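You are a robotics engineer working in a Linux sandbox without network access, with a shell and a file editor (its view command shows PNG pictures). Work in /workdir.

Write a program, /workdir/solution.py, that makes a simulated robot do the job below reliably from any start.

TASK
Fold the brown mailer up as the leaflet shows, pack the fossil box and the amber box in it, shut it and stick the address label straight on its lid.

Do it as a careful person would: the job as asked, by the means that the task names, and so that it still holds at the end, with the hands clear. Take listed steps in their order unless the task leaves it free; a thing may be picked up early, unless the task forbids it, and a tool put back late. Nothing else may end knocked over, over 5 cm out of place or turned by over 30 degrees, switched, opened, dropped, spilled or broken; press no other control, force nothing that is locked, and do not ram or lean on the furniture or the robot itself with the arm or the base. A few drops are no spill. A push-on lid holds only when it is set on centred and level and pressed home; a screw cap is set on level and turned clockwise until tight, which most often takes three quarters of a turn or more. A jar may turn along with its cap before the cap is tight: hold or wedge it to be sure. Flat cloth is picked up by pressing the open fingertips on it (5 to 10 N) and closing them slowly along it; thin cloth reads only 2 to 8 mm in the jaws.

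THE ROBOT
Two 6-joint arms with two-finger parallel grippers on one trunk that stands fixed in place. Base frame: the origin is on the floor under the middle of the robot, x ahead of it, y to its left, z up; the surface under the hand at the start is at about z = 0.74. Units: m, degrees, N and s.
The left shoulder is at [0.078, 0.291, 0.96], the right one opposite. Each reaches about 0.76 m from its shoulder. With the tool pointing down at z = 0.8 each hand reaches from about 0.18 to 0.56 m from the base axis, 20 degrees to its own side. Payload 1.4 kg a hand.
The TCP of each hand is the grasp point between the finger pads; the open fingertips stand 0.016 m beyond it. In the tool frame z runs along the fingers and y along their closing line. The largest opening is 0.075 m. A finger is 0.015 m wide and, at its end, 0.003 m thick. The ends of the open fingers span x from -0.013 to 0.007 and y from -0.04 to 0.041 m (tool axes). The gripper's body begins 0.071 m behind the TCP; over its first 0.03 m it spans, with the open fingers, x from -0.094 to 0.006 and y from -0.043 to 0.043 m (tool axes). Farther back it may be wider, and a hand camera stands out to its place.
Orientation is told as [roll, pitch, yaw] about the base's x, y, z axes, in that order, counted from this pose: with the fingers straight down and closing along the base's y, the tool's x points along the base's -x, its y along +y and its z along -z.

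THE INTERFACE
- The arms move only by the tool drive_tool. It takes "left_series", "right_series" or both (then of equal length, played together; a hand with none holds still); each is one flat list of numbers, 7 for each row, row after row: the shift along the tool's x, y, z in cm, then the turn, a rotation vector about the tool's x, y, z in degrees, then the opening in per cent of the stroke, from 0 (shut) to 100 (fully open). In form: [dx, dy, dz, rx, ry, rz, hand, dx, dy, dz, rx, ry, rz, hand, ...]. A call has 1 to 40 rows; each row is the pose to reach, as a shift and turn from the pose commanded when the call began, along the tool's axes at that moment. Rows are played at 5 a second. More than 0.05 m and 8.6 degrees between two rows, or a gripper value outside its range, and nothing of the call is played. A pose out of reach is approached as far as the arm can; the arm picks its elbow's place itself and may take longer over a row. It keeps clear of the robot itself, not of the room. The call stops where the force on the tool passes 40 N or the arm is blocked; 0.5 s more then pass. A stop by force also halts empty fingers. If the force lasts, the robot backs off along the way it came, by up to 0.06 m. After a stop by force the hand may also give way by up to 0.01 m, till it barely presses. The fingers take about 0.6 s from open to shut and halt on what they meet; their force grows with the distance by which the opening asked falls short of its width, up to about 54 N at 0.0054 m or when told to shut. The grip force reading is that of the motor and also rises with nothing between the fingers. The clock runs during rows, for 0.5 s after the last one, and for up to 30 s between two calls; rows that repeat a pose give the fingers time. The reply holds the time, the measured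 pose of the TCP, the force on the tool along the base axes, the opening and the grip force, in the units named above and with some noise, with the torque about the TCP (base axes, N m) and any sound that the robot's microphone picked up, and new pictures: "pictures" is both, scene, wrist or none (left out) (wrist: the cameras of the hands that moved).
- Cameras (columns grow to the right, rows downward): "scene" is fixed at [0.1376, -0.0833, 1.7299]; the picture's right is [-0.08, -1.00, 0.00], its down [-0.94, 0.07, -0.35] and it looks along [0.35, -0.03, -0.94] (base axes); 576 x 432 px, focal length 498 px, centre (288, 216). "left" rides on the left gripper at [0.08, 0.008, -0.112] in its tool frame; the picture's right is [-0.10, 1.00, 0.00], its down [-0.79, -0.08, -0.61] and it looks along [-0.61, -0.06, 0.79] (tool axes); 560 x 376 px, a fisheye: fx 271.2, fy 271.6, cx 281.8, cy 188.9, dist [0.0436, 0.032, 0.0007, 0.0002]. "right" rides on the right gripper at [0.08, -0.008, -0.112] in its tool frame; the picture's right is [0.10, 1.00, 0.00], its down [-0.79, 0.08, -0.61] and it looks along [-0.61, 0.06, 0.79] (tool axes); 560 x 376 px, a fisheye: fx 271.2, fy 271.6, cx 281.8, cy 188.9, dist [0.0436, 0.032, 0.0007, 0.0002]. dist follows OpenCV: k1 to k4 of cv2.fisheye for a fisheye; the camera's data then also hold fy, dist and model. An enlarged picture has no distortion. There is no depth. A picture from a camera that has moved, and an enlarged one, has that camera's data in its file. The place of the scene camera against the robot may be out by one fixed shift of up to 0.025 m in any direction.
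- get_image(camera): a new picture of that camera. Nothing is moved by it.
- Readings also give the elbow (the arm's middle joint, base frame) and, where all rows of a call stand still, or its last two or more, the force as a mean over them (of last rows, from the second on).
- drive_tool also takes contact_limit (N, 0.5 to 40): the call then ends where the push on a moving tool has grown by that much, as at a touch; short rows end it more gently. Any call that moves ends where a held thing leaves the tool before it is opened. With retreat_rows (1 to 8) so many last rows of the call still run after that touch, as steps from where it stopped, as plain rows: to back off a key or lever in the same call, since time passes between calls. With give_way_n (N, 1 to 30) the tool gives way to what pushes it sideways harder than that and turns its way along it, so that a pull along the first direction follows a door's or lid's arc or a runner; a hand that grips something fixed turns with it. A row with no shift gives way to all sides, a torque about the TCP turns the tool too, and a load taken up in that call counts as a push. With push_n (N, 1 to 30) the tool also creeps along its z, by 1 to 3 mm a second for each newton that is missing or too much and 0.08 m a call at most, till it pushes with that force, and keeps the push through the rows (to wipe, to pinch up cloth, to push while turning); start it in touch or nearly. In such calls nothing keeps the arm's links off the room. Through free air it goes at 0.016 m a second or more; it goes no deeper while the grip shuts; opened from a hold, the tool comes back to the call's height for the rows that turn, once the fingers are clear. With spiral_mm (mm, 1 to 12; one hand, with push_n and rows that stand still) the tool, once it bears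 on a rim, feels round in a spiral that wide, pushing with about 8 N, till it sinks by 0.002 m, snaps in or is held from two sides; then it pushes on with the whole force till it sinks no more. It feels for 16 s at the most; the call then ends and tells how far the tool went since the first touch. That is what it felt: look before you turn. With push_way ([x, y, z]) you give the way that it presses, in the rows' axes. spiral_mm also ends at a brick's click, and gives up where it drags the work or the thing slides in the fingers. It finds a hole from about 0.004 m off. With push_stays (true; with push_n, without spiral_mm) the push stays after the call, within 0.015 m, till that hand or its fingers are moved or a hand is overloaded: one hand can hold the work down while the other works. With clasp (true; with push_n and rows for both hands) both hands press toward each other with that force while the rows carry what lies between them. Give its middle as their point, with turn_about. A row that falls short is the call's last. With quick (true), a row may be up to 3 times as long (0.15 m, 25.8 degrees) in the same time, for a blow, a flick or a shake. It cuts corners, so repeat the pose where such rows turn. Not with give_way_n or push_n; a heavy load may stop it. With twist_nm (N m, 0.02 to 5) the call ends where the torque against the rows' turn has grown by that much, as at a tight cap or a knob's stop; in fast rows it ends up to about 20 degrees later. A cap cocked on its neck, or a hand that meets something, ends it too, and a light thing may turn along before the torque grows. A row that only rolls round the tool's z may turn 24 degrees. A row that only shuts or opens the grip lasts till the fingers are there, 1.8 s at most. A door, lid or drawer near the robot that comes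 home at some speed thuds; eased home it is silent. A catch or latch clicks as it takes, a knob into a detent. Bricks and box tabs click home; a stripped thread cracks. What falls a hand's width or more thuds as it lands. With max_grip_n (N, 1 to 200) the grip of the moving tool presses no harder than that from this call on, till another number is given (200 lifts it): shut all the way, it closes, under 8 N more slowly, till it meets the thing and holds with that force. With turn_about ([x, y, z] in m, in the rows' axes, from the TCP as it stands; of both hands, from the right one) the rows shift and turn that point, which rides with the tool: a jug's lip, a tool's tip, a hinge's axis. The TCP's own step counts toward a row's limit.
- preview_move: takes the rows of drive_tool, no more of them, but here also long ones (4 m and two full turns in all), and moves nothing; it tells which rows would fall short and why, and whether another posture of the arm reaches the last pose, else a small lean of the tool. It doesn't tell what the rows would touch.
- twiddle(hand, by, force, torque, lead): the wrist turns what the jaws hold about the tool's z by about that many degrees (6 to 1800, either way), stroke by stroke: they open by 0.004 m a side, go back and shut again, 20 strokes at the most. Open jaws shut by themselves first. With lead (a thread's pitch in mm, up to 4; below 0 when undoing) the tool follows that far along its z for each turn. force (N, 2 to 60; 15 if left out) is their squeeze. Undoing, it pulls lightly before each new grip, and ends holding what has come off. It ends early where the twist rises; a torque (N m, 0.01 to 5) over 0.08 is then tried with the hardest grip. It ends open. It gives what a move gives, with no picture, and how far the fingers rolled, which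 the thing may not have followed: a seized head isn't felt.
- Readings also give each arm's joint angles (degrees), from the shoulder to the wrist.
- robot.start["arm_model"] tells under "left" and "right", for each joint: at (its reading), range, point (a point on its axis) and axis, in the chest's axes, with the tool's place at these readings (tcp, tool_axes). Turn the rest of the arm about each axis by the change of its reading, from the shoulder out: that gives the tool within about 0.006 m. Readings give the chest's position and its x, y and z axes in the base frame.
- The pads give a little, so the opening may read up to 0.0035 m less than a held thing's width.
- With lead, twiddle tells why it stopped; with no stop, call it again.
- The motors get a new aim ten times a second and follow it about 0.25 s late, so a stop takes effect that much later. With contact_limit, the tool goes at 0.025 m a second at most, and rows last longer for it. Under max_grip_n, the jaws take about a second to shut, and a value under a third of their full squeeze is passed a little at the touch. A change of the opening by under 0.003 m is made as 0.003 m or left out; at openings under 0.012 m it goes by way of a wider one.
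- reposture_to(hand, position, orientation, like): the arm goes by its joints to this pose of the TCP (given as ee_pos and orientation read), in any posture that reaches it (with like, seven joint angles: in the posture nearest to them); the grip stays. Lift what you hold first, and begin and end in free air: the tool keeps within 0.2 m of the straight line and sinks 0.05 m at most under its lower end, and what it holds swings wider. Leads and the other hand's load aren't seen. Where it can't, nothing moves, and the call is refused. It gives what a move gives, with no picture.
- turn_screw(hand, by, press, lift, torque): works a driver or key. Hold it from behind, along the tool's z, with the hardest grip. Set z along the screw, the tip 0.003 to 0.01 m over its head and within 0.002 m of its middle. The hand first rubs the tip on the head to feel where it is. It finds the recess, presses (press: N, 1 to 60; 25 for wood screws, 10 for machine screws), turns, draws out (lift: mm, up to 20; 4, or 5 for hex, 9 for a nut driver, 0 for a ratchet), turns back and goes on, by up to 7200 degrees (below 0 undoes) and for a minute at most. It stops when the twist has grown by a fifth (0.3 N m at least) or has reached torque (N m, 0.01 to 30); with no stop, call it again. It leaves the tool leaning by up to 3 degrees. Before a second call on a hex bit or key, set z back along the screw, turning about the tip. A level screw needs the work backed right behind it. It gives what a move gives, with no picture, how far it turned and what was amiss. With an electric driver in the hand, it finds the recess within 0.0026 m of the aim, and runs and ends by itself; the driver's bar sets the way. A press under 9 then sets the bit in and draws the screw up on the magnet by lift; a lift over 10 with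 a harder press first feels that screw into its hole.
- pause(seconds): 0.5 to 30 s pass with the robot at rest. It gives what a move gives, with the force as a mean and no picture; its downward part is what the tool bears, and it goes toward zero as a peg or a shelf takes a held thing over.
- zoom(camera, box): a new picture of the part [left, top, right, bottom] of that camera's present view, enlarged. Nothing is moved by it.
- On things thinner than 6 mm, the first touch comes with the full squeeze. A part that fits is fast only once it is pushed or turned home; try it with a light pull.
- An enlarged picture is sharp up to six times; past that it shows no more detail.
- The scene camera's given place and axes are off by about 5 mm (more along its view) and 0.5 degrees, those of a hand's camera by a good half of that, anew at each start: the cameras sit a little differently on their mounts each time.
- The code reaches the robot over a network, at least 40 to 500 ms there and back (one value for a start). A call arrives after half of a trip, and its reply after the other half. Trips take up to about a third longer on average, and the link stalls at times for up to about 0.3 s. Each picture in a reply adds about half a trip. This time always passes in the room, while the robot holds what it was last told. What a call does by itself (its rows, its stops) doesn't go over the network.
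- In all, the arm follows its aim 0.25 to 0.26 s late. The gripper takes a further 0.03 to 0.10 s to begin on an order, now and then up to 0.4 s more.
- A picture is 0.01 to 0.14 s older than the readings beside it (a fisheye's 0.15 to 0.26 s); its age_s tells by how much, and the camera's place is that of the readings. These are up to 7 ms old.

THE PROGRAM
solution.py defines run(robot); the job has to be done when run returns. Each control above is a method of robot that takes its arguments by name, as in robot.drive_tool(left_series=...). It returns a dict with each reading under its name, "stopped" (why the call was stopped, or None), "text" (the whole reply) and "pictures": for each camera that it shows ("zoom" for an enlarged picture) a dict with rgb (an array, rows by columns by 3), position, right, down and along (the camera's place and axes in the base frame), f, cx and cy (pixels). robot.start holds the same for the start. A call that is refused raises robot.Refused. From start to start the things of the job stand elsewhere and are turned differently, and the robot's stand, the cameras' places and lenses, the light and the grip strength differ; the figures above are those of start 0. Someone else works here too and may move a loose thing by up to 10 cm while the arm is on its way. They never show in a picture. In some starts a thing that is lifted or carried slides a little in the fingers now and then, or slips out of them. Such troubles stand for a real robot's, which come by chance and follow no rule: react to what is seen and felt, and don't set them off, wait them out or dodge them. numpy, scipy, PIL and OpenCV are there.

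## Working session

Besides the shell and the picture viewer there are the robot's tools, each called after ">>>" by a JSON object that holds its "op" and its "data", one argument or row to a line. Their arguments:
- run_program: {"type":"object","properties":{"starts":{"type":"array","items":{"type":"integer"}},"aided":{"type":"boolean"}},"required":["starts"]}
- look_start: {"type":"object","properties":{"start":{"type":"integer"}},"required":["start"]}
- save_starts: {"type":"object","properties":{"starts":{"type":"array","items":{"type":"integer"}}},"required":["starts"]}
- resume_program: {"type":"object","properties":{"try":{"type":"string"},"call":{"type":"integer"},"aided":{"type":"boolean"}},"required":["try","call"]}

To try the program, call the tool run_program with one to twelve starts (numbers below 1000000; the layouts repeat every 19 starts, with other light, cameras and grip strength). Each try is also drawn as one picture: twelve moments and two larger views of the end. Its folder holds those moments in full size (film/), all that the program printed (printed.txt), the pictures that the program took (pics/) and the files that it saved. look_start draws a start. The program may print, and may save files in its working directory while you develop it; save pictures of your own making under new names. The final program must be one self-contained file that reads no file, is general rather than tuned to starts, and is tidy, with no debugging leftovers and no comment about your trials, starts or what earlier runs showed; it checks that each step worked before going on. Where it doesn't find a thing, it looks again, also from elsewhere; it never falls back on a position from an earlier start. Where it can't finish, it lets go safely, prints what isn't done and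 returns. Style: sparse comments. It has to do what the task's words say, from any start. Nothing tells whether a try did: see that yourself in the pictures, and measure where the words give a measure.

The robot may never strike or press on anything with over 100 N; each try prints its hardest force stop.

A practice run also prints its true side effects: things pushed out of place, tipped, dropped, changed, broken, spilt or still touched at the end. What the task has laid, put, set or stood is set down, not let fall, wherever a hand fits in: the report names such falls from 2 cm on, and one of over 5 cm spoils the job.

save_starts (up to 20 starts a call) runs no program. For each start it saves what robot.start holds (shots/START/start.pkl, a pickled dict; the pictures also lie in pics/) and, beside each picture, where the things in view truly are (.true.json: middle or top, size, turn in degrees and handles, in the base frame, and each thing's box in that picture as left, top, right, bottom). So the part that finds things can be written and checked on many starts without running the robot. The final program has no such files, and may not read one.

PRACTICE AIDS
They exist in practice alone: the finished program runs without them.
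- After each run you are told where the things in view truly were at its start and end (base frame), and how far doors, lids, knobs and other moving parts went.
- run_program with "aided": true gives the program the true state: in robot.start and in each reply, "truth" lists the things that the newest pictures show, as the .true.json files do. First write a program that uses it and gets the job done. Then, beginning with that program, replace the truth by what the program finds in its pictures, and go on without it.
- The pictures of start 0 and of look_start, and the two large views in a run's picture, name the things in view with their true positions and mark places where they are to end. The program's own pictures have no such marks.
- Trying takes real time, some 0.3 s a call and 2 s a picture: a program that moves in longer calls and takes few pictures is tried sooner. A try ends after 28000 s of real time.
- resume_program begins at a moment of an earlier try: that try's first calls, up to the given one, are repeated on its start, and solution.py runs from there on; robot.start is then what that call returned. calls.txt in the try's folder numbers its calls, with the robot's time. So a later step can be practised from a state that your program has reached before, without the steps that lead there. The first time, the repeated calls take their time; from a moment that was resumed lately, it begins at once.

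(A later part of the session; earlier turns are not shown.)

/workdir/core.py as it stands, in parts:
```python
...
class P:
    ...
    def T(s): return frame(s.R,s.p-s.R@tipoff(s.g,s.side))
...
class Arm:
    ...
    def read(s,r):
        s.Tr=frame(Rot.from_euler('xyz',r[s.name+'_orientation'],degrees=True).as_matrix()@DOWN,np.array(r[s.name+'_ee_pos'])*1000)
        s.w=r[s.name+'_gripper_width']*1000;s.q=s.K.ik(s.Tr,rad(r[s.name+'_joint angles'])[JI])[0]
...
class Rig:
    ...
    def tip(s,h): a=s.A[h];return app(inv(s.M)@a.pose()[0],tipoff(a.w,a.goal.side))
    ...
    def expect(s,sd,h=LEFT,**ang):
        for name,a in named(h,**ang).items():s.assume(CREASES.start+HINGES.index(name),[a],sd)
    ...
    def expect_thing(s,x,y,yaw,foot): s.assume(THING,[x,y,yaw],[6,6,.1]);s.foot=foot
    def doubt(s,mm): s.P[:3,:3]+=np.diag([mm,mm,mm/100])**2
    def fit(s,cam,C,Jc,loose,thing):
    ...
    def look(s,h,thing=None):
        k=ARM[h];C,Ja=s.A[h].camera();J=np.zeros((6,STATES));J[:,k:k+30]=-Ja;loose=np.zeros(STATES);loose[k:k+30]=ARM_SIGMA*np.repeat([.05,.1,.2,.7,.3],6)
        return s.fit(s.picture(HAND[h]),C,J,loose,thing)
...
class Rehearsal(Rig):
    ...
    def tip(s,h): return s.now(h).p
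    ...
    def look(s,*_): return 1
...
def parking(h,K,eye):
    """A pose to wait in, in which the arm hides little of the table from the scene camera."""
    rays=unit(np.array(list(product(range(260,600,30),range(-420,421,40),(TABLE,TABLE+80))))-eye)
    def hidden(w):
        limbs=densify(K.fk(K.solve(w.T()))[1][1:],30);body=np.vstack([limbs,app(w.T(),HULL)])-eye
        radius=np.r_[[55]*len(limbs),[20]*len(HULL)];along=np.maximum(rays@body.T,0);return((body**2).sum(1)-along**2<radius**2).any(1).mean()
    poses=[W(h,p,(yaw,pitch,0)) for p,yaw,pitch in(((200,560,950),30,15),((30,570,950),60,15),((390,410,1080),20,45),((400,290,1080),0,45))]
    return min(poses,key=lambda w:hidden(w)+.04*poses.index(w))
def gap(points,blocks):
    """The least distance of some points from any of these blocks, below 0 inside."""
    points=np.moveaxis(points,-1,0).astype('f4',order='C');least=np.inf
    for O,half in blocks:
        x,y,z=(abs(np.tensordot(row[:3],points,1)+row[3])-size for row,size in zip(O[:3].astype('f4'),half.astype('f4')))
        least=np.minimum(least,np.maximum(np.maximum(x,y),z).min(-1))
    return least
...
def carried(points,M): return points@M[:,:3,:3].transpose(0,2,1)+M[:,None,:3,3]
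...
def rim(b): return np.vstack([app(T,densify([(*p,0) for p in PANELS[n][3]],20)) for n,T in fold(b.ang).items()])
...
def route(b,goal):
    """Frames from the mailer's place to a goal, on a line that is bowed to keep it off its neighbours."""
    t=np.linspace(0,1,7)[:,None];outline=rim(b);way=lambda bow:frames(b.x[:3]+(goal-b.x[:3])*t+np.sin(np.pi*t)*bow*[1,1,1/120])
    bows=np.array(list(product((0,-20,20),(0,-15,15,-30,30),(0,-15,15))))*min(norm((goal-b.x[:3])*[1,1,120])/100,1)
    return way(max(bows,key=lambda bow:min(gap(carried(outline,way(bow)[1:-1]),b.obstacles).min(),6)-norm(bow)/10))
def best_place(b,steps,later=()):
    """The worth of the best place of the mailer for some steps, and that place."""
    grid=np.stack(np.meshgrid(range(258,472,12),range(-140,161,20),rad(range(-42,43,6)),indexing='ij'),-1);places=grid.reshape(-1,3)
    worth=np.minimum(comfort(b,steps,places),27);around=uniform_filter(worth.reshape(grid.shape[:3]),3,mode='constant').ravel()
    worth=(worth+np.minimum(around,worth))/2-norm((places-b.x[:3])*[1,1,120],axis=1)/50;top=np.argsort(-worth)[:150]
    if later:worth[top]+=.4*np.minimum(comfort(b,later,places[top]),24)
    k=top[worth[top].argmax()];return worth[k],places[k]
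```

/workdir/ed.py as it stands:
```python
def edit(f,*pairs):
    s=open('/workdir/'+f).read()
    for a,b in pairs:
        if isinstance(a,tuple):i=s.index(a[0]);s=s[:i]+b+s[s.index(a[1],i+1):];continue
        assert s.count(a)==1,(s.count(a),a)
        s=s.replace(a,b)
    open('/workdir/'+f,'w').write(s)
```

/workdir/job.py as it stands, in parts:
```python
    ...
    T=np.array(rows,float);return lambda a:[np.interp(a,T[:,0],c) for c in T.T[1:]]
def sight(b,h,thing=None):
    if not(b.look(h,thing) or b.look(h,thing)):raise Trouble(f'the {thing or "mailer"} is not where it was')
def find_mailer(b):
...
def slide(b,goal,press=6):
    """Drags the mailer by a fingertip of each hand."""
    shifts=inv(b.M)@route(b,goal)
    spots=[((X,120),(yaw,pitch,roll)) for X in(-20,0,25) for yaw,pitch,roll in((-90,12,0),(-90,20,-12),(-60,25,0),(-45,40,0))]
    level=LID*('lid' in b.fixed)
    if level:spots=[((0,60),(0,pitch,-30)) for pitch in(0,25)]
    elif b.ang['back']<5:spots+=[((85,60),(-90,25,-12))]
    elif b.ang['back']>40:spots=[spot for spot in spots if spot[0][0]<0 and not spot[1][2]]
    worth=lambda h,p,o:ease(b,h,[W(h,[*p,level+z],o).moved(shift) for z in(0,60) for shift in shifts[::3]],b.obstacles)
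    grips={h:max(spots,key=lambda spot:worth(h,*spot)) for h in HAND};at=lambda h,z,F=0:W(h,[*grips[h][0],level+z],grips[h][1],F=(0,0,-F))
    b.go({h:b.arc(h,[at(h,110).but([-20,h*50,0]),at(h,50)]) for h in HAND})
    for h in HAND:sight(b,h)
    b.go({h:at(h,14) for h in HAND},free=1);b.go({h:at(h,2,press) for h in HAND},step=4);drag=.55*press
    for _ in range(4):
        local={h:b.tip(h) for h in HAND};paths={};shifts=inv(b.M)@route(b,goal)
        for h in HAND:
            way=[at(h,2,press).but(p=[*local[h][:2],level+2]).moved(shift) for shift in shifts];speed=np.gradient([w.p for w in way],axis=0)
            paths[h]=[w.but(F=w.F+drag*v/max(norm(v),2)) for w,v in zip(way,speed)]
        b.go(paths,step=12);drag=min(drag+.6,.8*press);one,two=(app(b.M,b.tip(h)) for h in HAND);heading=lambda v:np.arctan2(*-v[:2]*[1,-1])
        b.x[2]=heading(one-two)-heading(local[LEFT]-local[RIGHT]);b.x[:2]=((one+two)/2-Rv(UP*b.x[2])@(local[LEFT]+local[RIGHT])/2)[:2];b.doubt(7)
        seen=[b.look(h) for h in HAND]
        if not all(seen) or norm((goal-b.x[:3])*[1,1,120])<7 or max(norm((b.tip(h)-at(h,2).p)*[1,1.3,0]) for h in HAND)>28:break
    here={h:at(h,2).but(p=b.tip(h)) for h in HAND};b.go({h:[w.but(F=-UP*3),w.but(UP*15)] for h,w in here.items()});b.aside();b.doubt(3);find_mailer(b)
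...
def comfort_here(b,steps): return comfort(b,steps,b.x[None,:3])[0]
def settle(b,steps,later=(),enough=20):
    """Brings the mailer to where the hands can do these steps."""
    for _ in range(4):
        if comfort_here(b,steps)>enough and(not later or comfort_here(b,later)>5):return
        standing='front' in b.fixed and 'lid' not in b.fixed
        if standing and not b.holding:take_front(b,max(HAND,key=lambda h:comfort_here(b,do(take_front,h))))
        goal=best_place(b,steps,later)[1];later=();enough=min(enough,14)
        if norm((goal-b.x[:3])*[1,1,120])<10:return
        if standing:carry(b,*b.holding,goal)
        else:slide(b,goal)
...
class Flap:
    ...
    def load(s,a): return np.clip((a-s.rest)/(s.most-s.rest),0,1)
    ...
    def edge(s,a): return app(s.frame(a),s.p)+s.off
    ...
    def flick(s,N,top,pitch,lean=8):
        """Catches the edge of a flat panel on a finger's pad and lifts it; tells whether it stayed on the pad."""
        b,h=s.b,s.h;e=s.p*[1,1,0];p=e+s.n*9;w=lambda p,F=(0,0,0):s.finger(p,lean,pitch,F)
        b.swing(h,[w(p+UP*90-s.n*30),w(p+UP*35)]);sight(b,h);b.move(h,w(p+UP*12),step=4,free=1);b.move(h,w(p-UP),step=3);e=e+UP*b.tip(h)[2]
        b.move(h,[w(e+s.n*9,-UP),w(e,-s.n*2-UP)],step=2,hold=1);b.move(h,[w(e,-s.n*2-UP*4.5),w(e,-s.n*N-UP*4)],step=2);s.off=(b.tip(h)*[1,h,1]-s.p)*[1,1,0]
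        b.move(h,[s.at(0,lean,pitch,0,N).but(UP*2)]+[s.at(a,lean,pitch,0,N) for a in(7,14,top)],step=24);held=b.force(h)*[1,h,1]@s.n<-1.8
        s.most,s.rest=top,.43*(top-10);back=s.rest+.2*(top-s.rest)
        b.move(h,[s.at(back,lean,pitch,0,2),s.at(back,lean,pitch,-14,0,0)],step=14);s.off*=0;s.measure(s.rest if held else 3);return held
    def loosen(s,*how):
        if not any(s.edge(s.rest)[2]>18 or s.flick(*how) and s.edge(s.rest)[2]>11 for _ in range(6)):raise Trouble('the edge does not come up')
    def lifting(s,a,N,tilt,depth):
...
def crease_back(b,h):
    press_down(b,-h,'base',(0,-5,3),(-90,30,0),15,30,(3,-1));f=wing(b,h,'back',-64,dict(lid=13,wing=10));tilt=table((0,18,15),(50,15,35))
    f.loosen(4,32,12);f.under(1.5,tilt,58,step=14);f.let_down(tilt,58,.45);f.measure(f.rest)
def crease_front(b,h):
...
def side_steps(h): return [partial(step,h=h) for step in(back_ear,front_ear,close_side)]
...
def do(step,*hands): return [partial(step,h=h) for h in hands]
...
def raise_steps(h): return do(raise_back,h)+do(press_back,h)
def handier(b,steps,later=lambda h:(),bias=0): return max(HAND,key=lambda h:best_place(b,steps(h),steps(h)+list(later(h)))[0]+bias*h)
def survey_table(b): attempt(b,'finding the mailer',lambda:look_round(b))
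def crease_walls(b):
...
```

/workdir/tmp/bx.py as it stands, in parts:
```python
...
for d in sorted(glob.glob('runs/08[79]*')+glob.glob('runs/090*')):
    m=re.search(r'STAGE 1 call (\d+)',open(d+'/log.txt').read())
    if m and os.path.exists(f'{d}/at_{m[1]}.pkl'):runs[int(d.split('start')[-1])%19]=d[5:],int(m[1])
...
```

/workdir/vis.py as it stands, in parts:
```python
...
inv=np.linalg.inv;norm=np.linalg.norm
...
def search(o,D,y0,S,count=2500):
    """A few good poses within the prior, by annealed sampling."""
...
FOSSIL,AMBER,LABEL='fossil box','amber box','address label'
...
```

```bash
cd /workdir; python3 - <<'E'
import glob,re,collections
for d in sorted(glob.glob('runs/0[89]*/log.txt')):
    L=open(d).read().split('\n');out=[]
    fl=[l for l in L if 'flick<' in l]
    if len(fl)%7 or not fl:continue
    s=''
    for k in range(0,len(fl),7):
        g=fl[k:k+7];num=lambda l,key:[float(v) for v in re.search(key+r' ?\[([^\]]*)\]',l)[1].split()]
        e=num(g[5],'err');p=num(g[5],'[lr]');kind='B' if p[0]>100 else 'S';ok=max(abs(e[0]),abs(e[1]))<11
        s+=kind if ok else kind.lower()
    print(d[5:-8],s,end=' | ')
E
```

```text
082_start9 BBSSSS | 089_start20 BSSSS | 089_start21 bbBSSSS | 089_start22 BS | 089_start23 BSS | 089_start24 BSSSS | 089_start25 bBSSS | 089_start26 bbbbbbbbbbBSS | 089_start27 BSSS | 089_start28 bBSSS | 089_start29 bbBSS | 089_start30 bBSSSS | 089_start36 BSSS | 090_start22 BSS | 090_start23 bbbBSS | 090_start26 bbbbBSSS | 090_start31 bbBSS | 090_start32 BSS | 090_start33 BSSS | 090_start34 BSSS | 090_start35 BSSS | 090_start37 BSSS | 090_start38 BSSSS | 090_start46 BSSS | 090_start49 bBSSSS | 093_start200 bBSSS | 093_start209 bBSSS | 093_start210 bBSSSS | 093_start214 bBSSS | 093_start215 bBSS | 093_start218 bBSSS | 093_start22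 BSSSS | 093_start221 bBSS | 093_start225 bBSSS | 093_start226 BSSS | 093_start227 BSSSS | 094_start200 bBSS | 094_start210 bBSSS | 094_start211 BSSS | 094_start22 BSSS | 094_start221 bBSSS | 094_start226 bbbbbbbBSSSS | 094_start227 BSSSS | 094_start228 bBSSSS | 094_start229 bBSSS | 094_start230 BSSS | 094_start231 BSSS | 094_start232 BSS | 
```

```bash
cd /workdir; cat tmp/reh.py; cat tmp/L2.py; cat ed.py; cat mk.py; for d in runs/094_* runs/093_* runs/090_*; do echo "$(basename $d) $(( ${d##*start} % 19 )): $(grep -E '(finding|moving) the mailer ok' $d/log.txt | sed -E 's/.*\[([^]]*)\].*/\1/;s/ +/ /g;s/\.//g' | tr '\n' '|') $(grep -c MOVED $d/log.txt)"; done | sort -k2 -n
```

```text
exec(open('tmp/L2.py').read());exec(open('dry.py').read())
b=load('093_start210',487);b.places={n:frame(Rz(10),[484,263,745]) for n in SIZE}
find=lambda b,t:1;find_mailer=lambda b:1;Rehearsal.anchor=lambda *a:1
for name,f in dict(take=lambda t:take_box(t,FOSSIL),put=put_box,shut=lambda t:shut(t,1),lab=take_label,lay=lay_label,sm=lambda t:smooth_label(t,1),wd=lambda t:withdraw(t,1),gu=give_up).items():
    t=Rehearsal(b);f(t);print(name,[len(v) for v in t.poses.values()],end='; ')
print()
for run in('093_start210','093_start226','093_start200','093_start214','093_start225','093_start22'):
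    b=load(run,int(re.search(r'STAGE 9 call (\d+)',open(f'runs/{run}/log.txt').read())[1]));b.places[LABEL]=b.M@ADDRESS
    print(run,b.x[:3]*[1,1,57.3],comfort_here(b,[lay_label]),[comfort_here(b,do(smooth_label,h)) for h in HAND])
d=Dry(b);d.check_pinch=lambda *a:1;d.tip=lambda h:d.now(h).p;lay_label(d);d.report()
b=load('093_start227',322);b.places={FOSSIL:frame(Rz(-71),[616,301,745])};how=best_grip(b,FOSSIL);print(how,ease(b,1,over_box(b,b.places[FOSSIL],*how),b.obstacles[1:]))
import pickle,glob,sys
exec(''.join(open('/workdir/'+f).read() for f in('vis.py','core.py','job.py')))
np.set_printoptions(precision=1,suppress=True,linewidth=200)
def load(run,n):
    d=pickle.load(open(f'/workdir/runs/{run}/at_{n}.pkl','rb'));mk=lambda c,v:(lambda o:(vars(o).update(v),o)[1])(c.__new__(c));b=mk(Rig,d);b.put_back=d.get('put_back') and mk(P,d['put_back']);b.r=None;vars(b).setdefault('reserved',[]);vars(b).setdefault('carrying',set());b.parked={h:mk(P,w) if isinstance(w,dict) else w for h,w in vars(b).get('parked',{}).items()};vars(b).setdefault('places',{});b.eye=mk(Cam,d['eye']);b.A={h:mk(Arm,v) for h,v in d['A'].items()}
    for h,k in ARM.items():a=b.A[h];a.K=mk(Kin,a.K);a.goal=mk(P,a.goal);a.x=b.x[k:k+30]
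    return b
def edit(f,*pairs):
    s=open('/workdir/'+f).read()
    for a,b in pairs:
        if isinstance(a,tuple):i=s.index(a[0]);s=s[:i]+b+s[s.index(a[1],i+1):];continue
        assert s.count(a)==1,(s.count(a),a)
        s=s.replace(a,b)
    open('/workdir/'+f,'w').write(s)
# mk.py [-p regex] [-s] [-x extra.py] [-n stopcall] 'code' | 'RUN:call:code' ...
import sys,base64,pickle,re
a=sys.argv[1:];pics=[];split=0;extra='';stop=9999;jobs=[]
while a:
    x=a.pop(0)
    if x=='-p':pics.append(a.pop(0))
    elif x=='-s':split=1
    elif x=='-n':stop=int(a.pop(0))
    elif x=='-x':extra=open(a.pop(0)).read()
    elif re.match(r'\d+_\w+:\d+:',x):
        d,n,code=x.split(':',2);d=d.replace('_','_start') if re.fullmatch(r'\d+_\d+',d) else d;raw=open(f'runs/{d}/at_{n}.pkl','rb').read()
        jobs.append((pickle.loads(raw)['at'][0],base64.b64encode(raw).decode(),code));print(d,n)
    else:jobs.append((0,None,x))
open('solution.py','w').write(''.join(open(f).read() for f in('vis.py','core.py','job.py','dev.py'))+extra+f'\nDev.pics={pics};Dev.split={split};Dev.stop={stop};Dev.jobs={jobs}\n')
compile(open('solution.py').read(),'s','exec')
090_start38 0: 433 -28 -20|370 -38 29|370 -40 29|414 -16 14|425 -33 2|388 41 6|411 42 -12| 0
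093_start209 0: 432 -24 -19|374 -38 28|374 -37 28|416 -16 13|430 -38 1|387 40 5|385 -55 -19|383 -54 -20|388 -23 29| 0
094_start228 0: 432 -27 -20|376 -36 28|376 -36 28|416 -16 14|429 -32 1|391 38 6|381 -49 -21|383 -49 -21|389 -26 29| 0
093_start210 1: 393 4 -35|382 41 29|391 81 -29|436 60 -20|376 74 18|395 21 -5|393 19 -5|393 20 -5|401 16 30| 3
094_start210 1: 392 3 -35|382 40 29|390 82 -31|436 61 -18|375 73 12|396 23 -5|395 27 -5|395 28 -5|399 15 30| 6
094_start229 1: 394 2 -35|381 41 28|390 82 -29|435 61 -21|365 72 17|398 23 -5|390 23 -6|393 25 -6|394 13 30| 3
093_start211 2:  0
094_start211 2: 375 56 -25|383 64 24|391 47 28|424 42 -4|425 40 -3|377 142 12|412 21 -15|412 20 -15|414 52 29| 0
094_start230 2: 376 57 -25|358 45 23|388 41 29|421 43 -4|425 42 -3|375 142 12|413 26 -14|414 27 -14|410 52 29| 0
090_start22 3: 395 -13 28|382 -18 29|381 -17 29|406 -20 0|384 -17 -6|378 -0 5|380 -3 -19|373 -8 -18|374 -2 -19|389 -0 30| 0
093_start22 3: 395 -13 28|395 -13 28|394 -14 28|426 -24 2|428 -23 4|377 84 12|374 89 14|396 80 0|410 58 30| 0
094_start22 3: 394 -16 28|394 -16 28|391 -17 28|438 -21 14|438 -24 14|416 45 13|417 49 13|417 51 14|412 38 30| 0
094_start231 3: 394 -13 28|394 -13 28|392 -15 28|439 -20 14|441 -19 14|413 38 11|413 45 11|411 44 11|410 38 29| 0
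090_start23 4: 243 79 -25|314 -43 26|332 58 -17|448 59 -2|449 60 -2|378 3 -6|385 6 -16|384 10 -15|384 9 -15|397 15 29| 0
094_start232 4: 243 78 -25|316 -52 33|335 59 -17|437 59 -1|438 60 -1|374 3 -5|374 5 -6|375 4 -6|385 -3 29| 0
093_start214 5: 394 -54 -31|392 -2 -30|393 -2 -30|450 -1 -21|449 -8 -6|452 -7 -6|453 -9 -8|455 -7 -8|413 13 29| 0
093_start215 6: 308 96 28|321 58 13|335 58 -20|451 98 -12|452 98 -11|400 39 -6|400 46 -6|400 45 -6|420 54 29| 4
090_start26 7: 240 -16 14|307 36 -6|319 20 -11|440 21 -24|447 32 -18|379 -42 -12|380 -46 -13|377 -40 -12|375 -39 -13|392 -4 29| 6
090_start46 8: 329 -5 6|333 1 12|386 -36 28|426 20 13|428 20 13|414 82 0|419 89 1| 0
093_start218 9: 457 128 6|383 66 23|382 135 -29|428 101 -13|429 104 -13|438 98 0|436 102 1|435 101 1|424 75 30| 0
093_start200 10: 342 69 -19|348 68 18|392 101 -30|426 80 -19|370 96 6|411 62 1|413 68 0|411 66 -0|424 77 29| 0
094_start200 10: 343 69 -19|347 68 18|403 119 -35|426 81 -20|359 94 5|407 63 1|408 69 -0|406 68 -0|421 77 29| 0
090_start49 11: 332 -50 18|332 -50 18|376 -80 29|425 -59 19|368 -92 -11|389 20 6|405 22 -13|405 22 -15|405 22 -14|398 15 29| 1
090_start31 12: 486 -56 -5|419 -15 28|393 -20 30|422 1 8|425 -1 8| 0
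093_start221 12: 487 -52 -4|407 -19 34|393 37 -28|427 19 -14|390 56 11|402 -1 -5| 0
094_start221 12: 487 -52 -5|407 -18 34|394 37 -28|424 19 -14|447 36 -19|450 -3 -6|450 1 -6|449 1 -7|404 19 29| 0
090_start32 13: 355 64 -34|357 41 22|383 81 -31|434 41 -6|438 41 -5|399 119 6|407 120 -13|404 124 -14|391 118 -6|422 78 30| 0
090_start33 14: 353 -79 9|358 -43 23|357 -41 23|422 -20 2|426 -20 2|387 60 12|408 61 -13|406 67 -14|405 67 -15|407 36 30| 0
090_start34 15: 357 -17 9|381 -38 32|381 -37 32|438 -38 20|447 -45 13|416 -1 12|418 3 13|416 2 12|413 2 12|404 19 30| 0
090_start35 16:  294 -122 -10|330 -63 16|386 -80 29|414 -59 -4|414 -60 -4|424 41 -1|427 42 0| 0
093_start225 16:  298 -123 -10|341 -95 26|386 -83 30|436 -62 20|426 -73 6|425 -3 5|419 -90 -32|408 -81 -7|394 -22 29| 0
093_start226 17: 279 46 30|303 1 -4|329 58 -17|426 39 1|426 38 1|393 118 6|392 123 6|390 122 6|412 79 36| 0
094_start226 17: 280 47 30|319 20 -9|330 56 -17|425 38 -1|426 36 -1|388 121 6|388 121 6|387 121 7|410 79 35| 0
090_start37 18: 460 -23 10|384 -2 23|392 20 29|418 38 7|418 36 8|387 121 11|412 120 -13|414 119 -19|414 118 -1|422 79 30| 0
093_start227 18: 454 -20 10|395 -19 29|395 -18 29|427 -19 8|428 -19 8|401 60 11| 0
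094_start227 18: 453 -20 10|395 -20 29|395 -20 29|424 -19 8|426 -20 8|389 59 11|388 61 11|396 63 2|412 54 30| 0
```

```bash
cd /workdir; mkdir -p old/v094; cp vis.py core.py job.py dev.py old/v094/; cat > tmp/pl.py <<'E'
exec(open('tmp/L2.py').read())
runs={}
for d in sorted(glob.glob('runs/09[034]_*')):
    t=open(d+'/log.txt').read();m=re.search(r'STAGE 1 call (\d+)',t)
    if m and 'STAGE 2' in t:runs[int(d.split('start')[1])%19]=d[5:],int(m[1])
def clear(b,goal): return gap(carried(rim(b),route(b,goal)[1:-1]),b.obstacles).min()
for k,(run,n) in sorted(runs.items()):
    b=load(run,n);b.edge=vars(b).get('edge',0)
    if not b.parked:b.parked={h:parking(h,a.K,b.eye.T[:3,3]) for h,a in b.A.items()}
    out=f'{k:2d} {(b.x[:3]*[1,1,57.3]).round()}'
    for steps,later in((crease_steps,raise_steps),(raise_steps,lambda h:[]),(lambda h:do(raise_front,h),lambda h:do(raise_front,h)+side_steps(-h))):
        h=handier(b,steps,later);more=steps(h)+later(h) if later(h) else()
        if comfort_here(b,steps(h))>20 and(not more or comfort_here(b,more)>5):out+=f' | {h:2d} stays'
        else:
            w,p=best_place(b,steps(h),more);c=clear(b,p);b.x[:3]=p;out+=f' | {h:2d} {(p*[1,1,57.3]).round()} c{comfort_here(b,steps(h)):.0f} r{c:.0f}'
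        if steps is crease_steps:b.expect(1,front=15,back=23)
        else:b.expect(1,back=86,earBL=-9,earBR=-9)
    print(re.sub(r' +',' ',out).replace('.',''))
E
time python3 tmp/pl.py
```

```text
 0 [432 -27 -20] | 1 [378 -40 30] c35 r24 | 1 stays | -1 [438 -20 12] c36 r29
 1 [394 2 -35] | 1 [378 40 24] c36 r12 | -1 [390 80 -30] c32 r12 | 1 [438 60 -18] c35 r24
 2 [376 57 -25] | 1 [378 60 24] c36 r18 | 1 [390 40 30] c22 r24 | -1 [414 60 12] c29 r20
 3 [394 -13 28] | 1 stays | 1 stays | -1 [438 -20 12] c36 r22
 4 [243 78 -25] | 1 [306 -20 6] c17 r11 | -1 [330 60 -18] c22 r15 | 1 [438 60 -6] c35 r41
 5 [394 -54 -31] | -1 [390 0 -30] c36 r52 | -1 stays | 1 [450 0 -18] c36 r35
 6 [308 96 28] | 1 [318 60 12] c15 r8 | -1 [330 60 -18] c22 r26 | 1 [450 100 -12] c28 r7
 7 [240 -16 14] | -1 [306 20 -6] c12 r8 | -1 [318 20 -12] c19 r10 | 1 [450 40 -18] c25 r8
 8 [329 -5 6] | 1 [330 0 12] c30 r16 | 1 [390 -40 30] c22 r10 | -1 [426 20 12] c31 r11
 9 [457 128 6] | 1 [378 60 24] c29 r17 | -1 [378 100 -30] c27 r36 | 1 [426 100 -12] c27 r29
10 [343 69 -19] | 1 [342 60 18] c28 r14 | -1 [402 120 -36] c29 r12 | 1 [426 80 -18] c36 r32
11 [332 -50 18] | 1 stays | 1 [378 -80 30] c24 r22 | -1 [426 -60 18] c28 r26
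12 [487 -52 -5] | 1 [402 0 30] c36 r15 | -1 [390 40 -30] c26 r25 | 1 [426 20 -12] c36 r22
13 [355 64 -34] | 1 [354 40 18] c36 r27 | -1 [378 80 -30] c24 r21 | -1 [450 60 18] c36 r11
14 [353 -79 9] | 1 [354 -40 24] c36 r32 | 1 stays | -1 [426 -20 12] c32 r20
15 [357 -17 9] | 1 [378 -40 30] c36 r9 | 1 stays | -1 [438 -40 18] c36 r28
16 [ 298 -123 -10] | 1 [342 -60 18] c33 r50 | 1 [390 -60 30] c28 r32 | -1 [438 -60 18] c36 r32
17 [280 47 30] | -1 [318 20 -12] c18 r9 | -1 [330 60 -18] c22 r16 | -1 [450 60 18] c36 r7
18 [453 -20 10] | 1 [390 -20 30] c29 r25 | 1 stays | -1 [426 0 12] c36 r33
real	1m8.132s
user	1m26.517s
sys	0m2.316s
```

```bash
cd /workdir; python3 - <<'E'
from ed import edit
edit('core.py',
("    def doubt(s,mm)","    def distance(s,places): return norm((places-s.x[:3])*[1,1,120],axis=-1)\n    def doubt(s,mm)"),
("min(norm((goal-b.x[:3])*[1,1,120])/100,1)","min(b.distance(goal)/100,1)"),
("-norm((places-b.x[:3])*[1,1,120],axis=1)/50","-b.distance(places)/50"))
edit('job.py',
("    for _ in range(4):\n        local={h:b.tip(h) for h in HAND};paths={};shifts=inv(b.M)@route(b,goal)\n",
 "    for _ in range(6):\n        local={h:b.tip(h) for h in HAND};paths={};legs=max(int(300/max(b.distance(goal),49)),2);shifts=inv(b.M)@route(b,goal)[:legs+1]\n"),
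("drag=min(drag+.6,.8*press)","drag=min(drag+.6*(legs==6),.8*press)"),
("norm((goal-b.x[:3])*[1,1,120])<7","b.distance(goal)<7"),
("norm((goal-b.x[:3])*[1,1,120])<10","b.distance(goal)<10"),
("def handier(b,steps,later=lambda h:(),bias=0): return max(HAND,key=lambda h:best_place(b,steps(h),steps(h)+list(later(h)))[0]+bias*h)\n",
'''def handier(b,steps,later=lambda h:[]):
    """The hand that has more room for some steps, and needs less moving of the mailer for them."""
    plans={h:best_place(b,steps(h),steps(h)+later(h)) for h in HAND};return max(HAND,key=lambda h:plans[h][0]-b.distance(plans[h][1])/20)
'''),
("    def loosen(s,*how):\n        if not any(s.edge(s.rest)[2]>18 or s.flick(*how) and s.edge(s.rest)[2]>11 for _ in range(6))",
 "    def loosen(s,N,*how):\n        if not any(s.edge(s.rest)[2]>18 or s.flick(N+more,*how) and s.edge(s.rest)[2]>11 for more in(0,.5,1,0,1,.5))"),
("f.loosen(4,32,12)","f.loosen(4.8,32,12)"),
("def sight(b,h,thing=None):\n    if not(b.look(h,thing) or b.look(h,thing)):","def sight(b,h,thing=None):\n    if not any(b.look(h,thing)>(.42 if thing in(FOSSIL,AMBER) else 0) for _ in range(2)):"),
)
E
time python3 tmp/pl.py
```

```text
 0 [432 -27 -20] | -1 [354 0 -18] c30 r23 | 1 [390 -20 30] c35 r25 | -1 [438 -20 12] c36 r31
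 1 [394 2 -35] | -1 [378 80 -30] c36 r21 | -1 stays | 1 [438 60 -18] c35 r21
 2 [376 57 -25] | 1 [378 60 24] c36 r18 | 1 [390 40 30] c22 r24 | -1 [414 60 12] c29 r20
 3 [394 -13 28] | 1 stays | 1 stays | -1 [438 -20 12] c36 r22
 4 [243 78 -25] | 1 [306 -20 6] c17 r11 | -1 [330 60 -18] c22 r15 | 1 [438 60 -6] c35 r41
 5 [394 -54 -31] | -1 [390 0 -30] c36 r52 | -1 stays | 1 [450 0 -18] c36 r35
 6 [308 96 28] | 1 [318 60 12] c15 r8 | -1 [330 60 -18] c22 r26 | 1 [450 100 -12] c28 r7
 7 [240 -16 14] | 1 [306 20 6] c11 r9 | -1 [318 20 -12] c19 r10 | 1 [450 40 -18] c25 r8
 8 [329 -5 6] | 1 [330 0 12] c30 r16 | 1 [390 -40 30] c22 r10 | -1 [426 20 12] c31 r11
 9 [457 128 6] | 1 [378 60 24] c29 r17 | -1 [378 100 -30] c27 r36 | 1 [426 100 -12] c27 r29
10 [343 69 -19] | -1 stays | -1 [402 120 -36] c29 r28 | 1 [426 80 -18] c36 r32
11 [332 -50 18] | 1 stays | 1 [378 -80 30] c24 r22 | -1 [426 -60 18] c28 r26
12 [487 -52 -5] | 1 [402 0 30] c36 r15 | 1 stays | -1 [438 0 12] c36 r22
13 [355 64 -34] | -1 [330 80 -18] c24 r30 | -1 stays | 1 [426 60 -18] c35 r21
14 [353 -79 9] | 1 [354 -40 24] c36 r32 | 1 stays | -1 [426 -20 12] c32 r20
15 [357 -17 9] | 1 [378 -40 30] c36 r9 | 1 stays | -1 [438 -40 18] c36 r28
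16 [ 298 -123 -10] | 1 [342 -60 18] c33 r50 | 1 [390 -60 30] c28 r32 | -1 [438 -60 18] c36 r32
17 [280 47 30] | 1 [318 0 12] c18 r11 | -1 [330 60 -18] c22 r16 | 1 [426 60 -18] c35 r12
18 [453 -20 10] | 1 [390 -20 30] c29 r25 | 1 stays | -1 [426 0 12] c36 r33
real	1m1.615s
user	1m19.305s
sys	0m1.888s
```

```bash
cd /workdir; for d in runs/09[034]_*; do grep -A3 "withdraw<shut" $d/log.txt | grep " L " | head -2 | sed -E "s/.*scene +//;s/\[.*\]//;s/wing.*//" | tr '\n' ';' ; done; echo; grep -n "^def spot_mailer" -A14 vis.py; grep -n "^def fit_mailer" -B1 -A6 vis.py
```

```text
167/0.53   lid=98 tuck=88 ;174/0.54   lid=91 tuck=88 ;188/0.54   lid=93 tuck=88 ;167/0.49   lid=93 tuck=88 ;144/0.44   lid=93 tuck=88 ;193/0.43   lid=94 tuck=88 ;203/0.45   lid=93 tuck=88 ;220/0.59   lid=91 tuck=88 ;225/0.57   lid=97 tuck=87 ;169/0.51   lid=94 tuck=88 ;206/0.49   lid=92 tuck=88 ;200/0.48   lid=92 tuck=88 ;167/0.53   lid=97 tuck=88 ;192/0.55   lid=93 tuck=88 ;183/0.51   lid=92 tuck=88 ;228/0.54   lid=98 tuck=88 ;158/0.45   lid=92 tuck=88 ;165/0.48   lid=93 tuck=88 ;199/0.47   lid=93 tuck=88 ;205/0.49   lid=93 tuck=88 ;215/0.49   lid=91 tuck=88 ;216/0.50   lid=92 tuck=88 ;182/0.48   lid=90 tuck=88 ;174/0.46   lid=91 tuck=88 ;FAILED 5/0.01   lid=65(6) tuck=88(95) ;FAILED 52/0.12   lid=65(6) tuck=88(95) ;190/0.43   lid=93 tuck=88 ;200/0.43   lid=94 tuck=88 ;163/0.44   lid=91 tuck=88 ;157/0.43   lid=92 tuck=88 ;152/0.52   lid=93 tuck=88 ;
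271:def spot_mailer(cam,C,ang,near):
272-    top,seen=top_view(cam,C,TABLE);table=wood(top[seen]);tint=top[...,0];known=seen&(tint>table[0]*.45)&(tint<table[0]+.3)
273-    blur=lambda v:cv2.GaussianBlur(v.astype('f4'),(0,0),15);image=np.tanh((blur(tint*known)/(blur(known)+1e-3)-tint)/.06)*known
274-    T=fold(ang);panels=[app(T[n],[(*p,CARD) for p in PANELS[n][3]]) for n in NAMES];eye=C[:3,3]-[*near,TABLE]
275-    def template(yaw):
276-        mask=paint([seen_at(p,eye@Rz(yaw)) for p in panels],yaw,100)
277-        return(image,mask&grown(1-mask,5)),(-image,grown(mask,5)-mask)
278-    return best_match(template,range(-60,61,3),norm(GRID-near,axis=-1)<260)
279-def spot_board(cam,C):
280-    top,seen=top_view(cam,C,TABLE);grey=abs(likeness(top,LABEL,wood(top[seen])))**.3*seen
281-    def template(yaw):
282-        board=paint([rectangle(40,400,20)],yaw,85);return(grey,board),(-grey,paint([rectangle(70,470,5)],yaw,85)&(1-board))
283-    return best_match(template,range(-30,31,3),(GRID[...,0]>450)&(abs(GRID[...,1])<250))
284-def spot_edge(cam,C):
285-    top,seen=top_view(cam,C,TABLE);bare=(top[...,0]>wood(top[seen])[0]*.5)&seen
189-    return max(tries,key=lambda y:Outline(cam,C0,y).score(4)-min(((y[6+j]-middle)/sd)**2/2,4),default=y)
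190:def fit_mailer(cam,C0,y0,S):
191-    W0=inv(S);sd=np.sqrt(np.diag(S));cost=lambda y:(y-y0)@W0@(y-y0)/2
192-    o=Outline(cam,C0,y0)
193-    if len(o.i)<10:return y0,0*W0,0,0
194-    inner=cam.sample((o.uv-o.n*12)[None])[0,:,0];inner=inner[inner>.2]
195-    if len(inner)<10:return y0,0*W0,0,0
196-    cam.card=np.percentile(inner,35);firm=~(CARRIED&(sd[6:]>4)).any(1);o=Outline(cam,C0,y0,firm)
```

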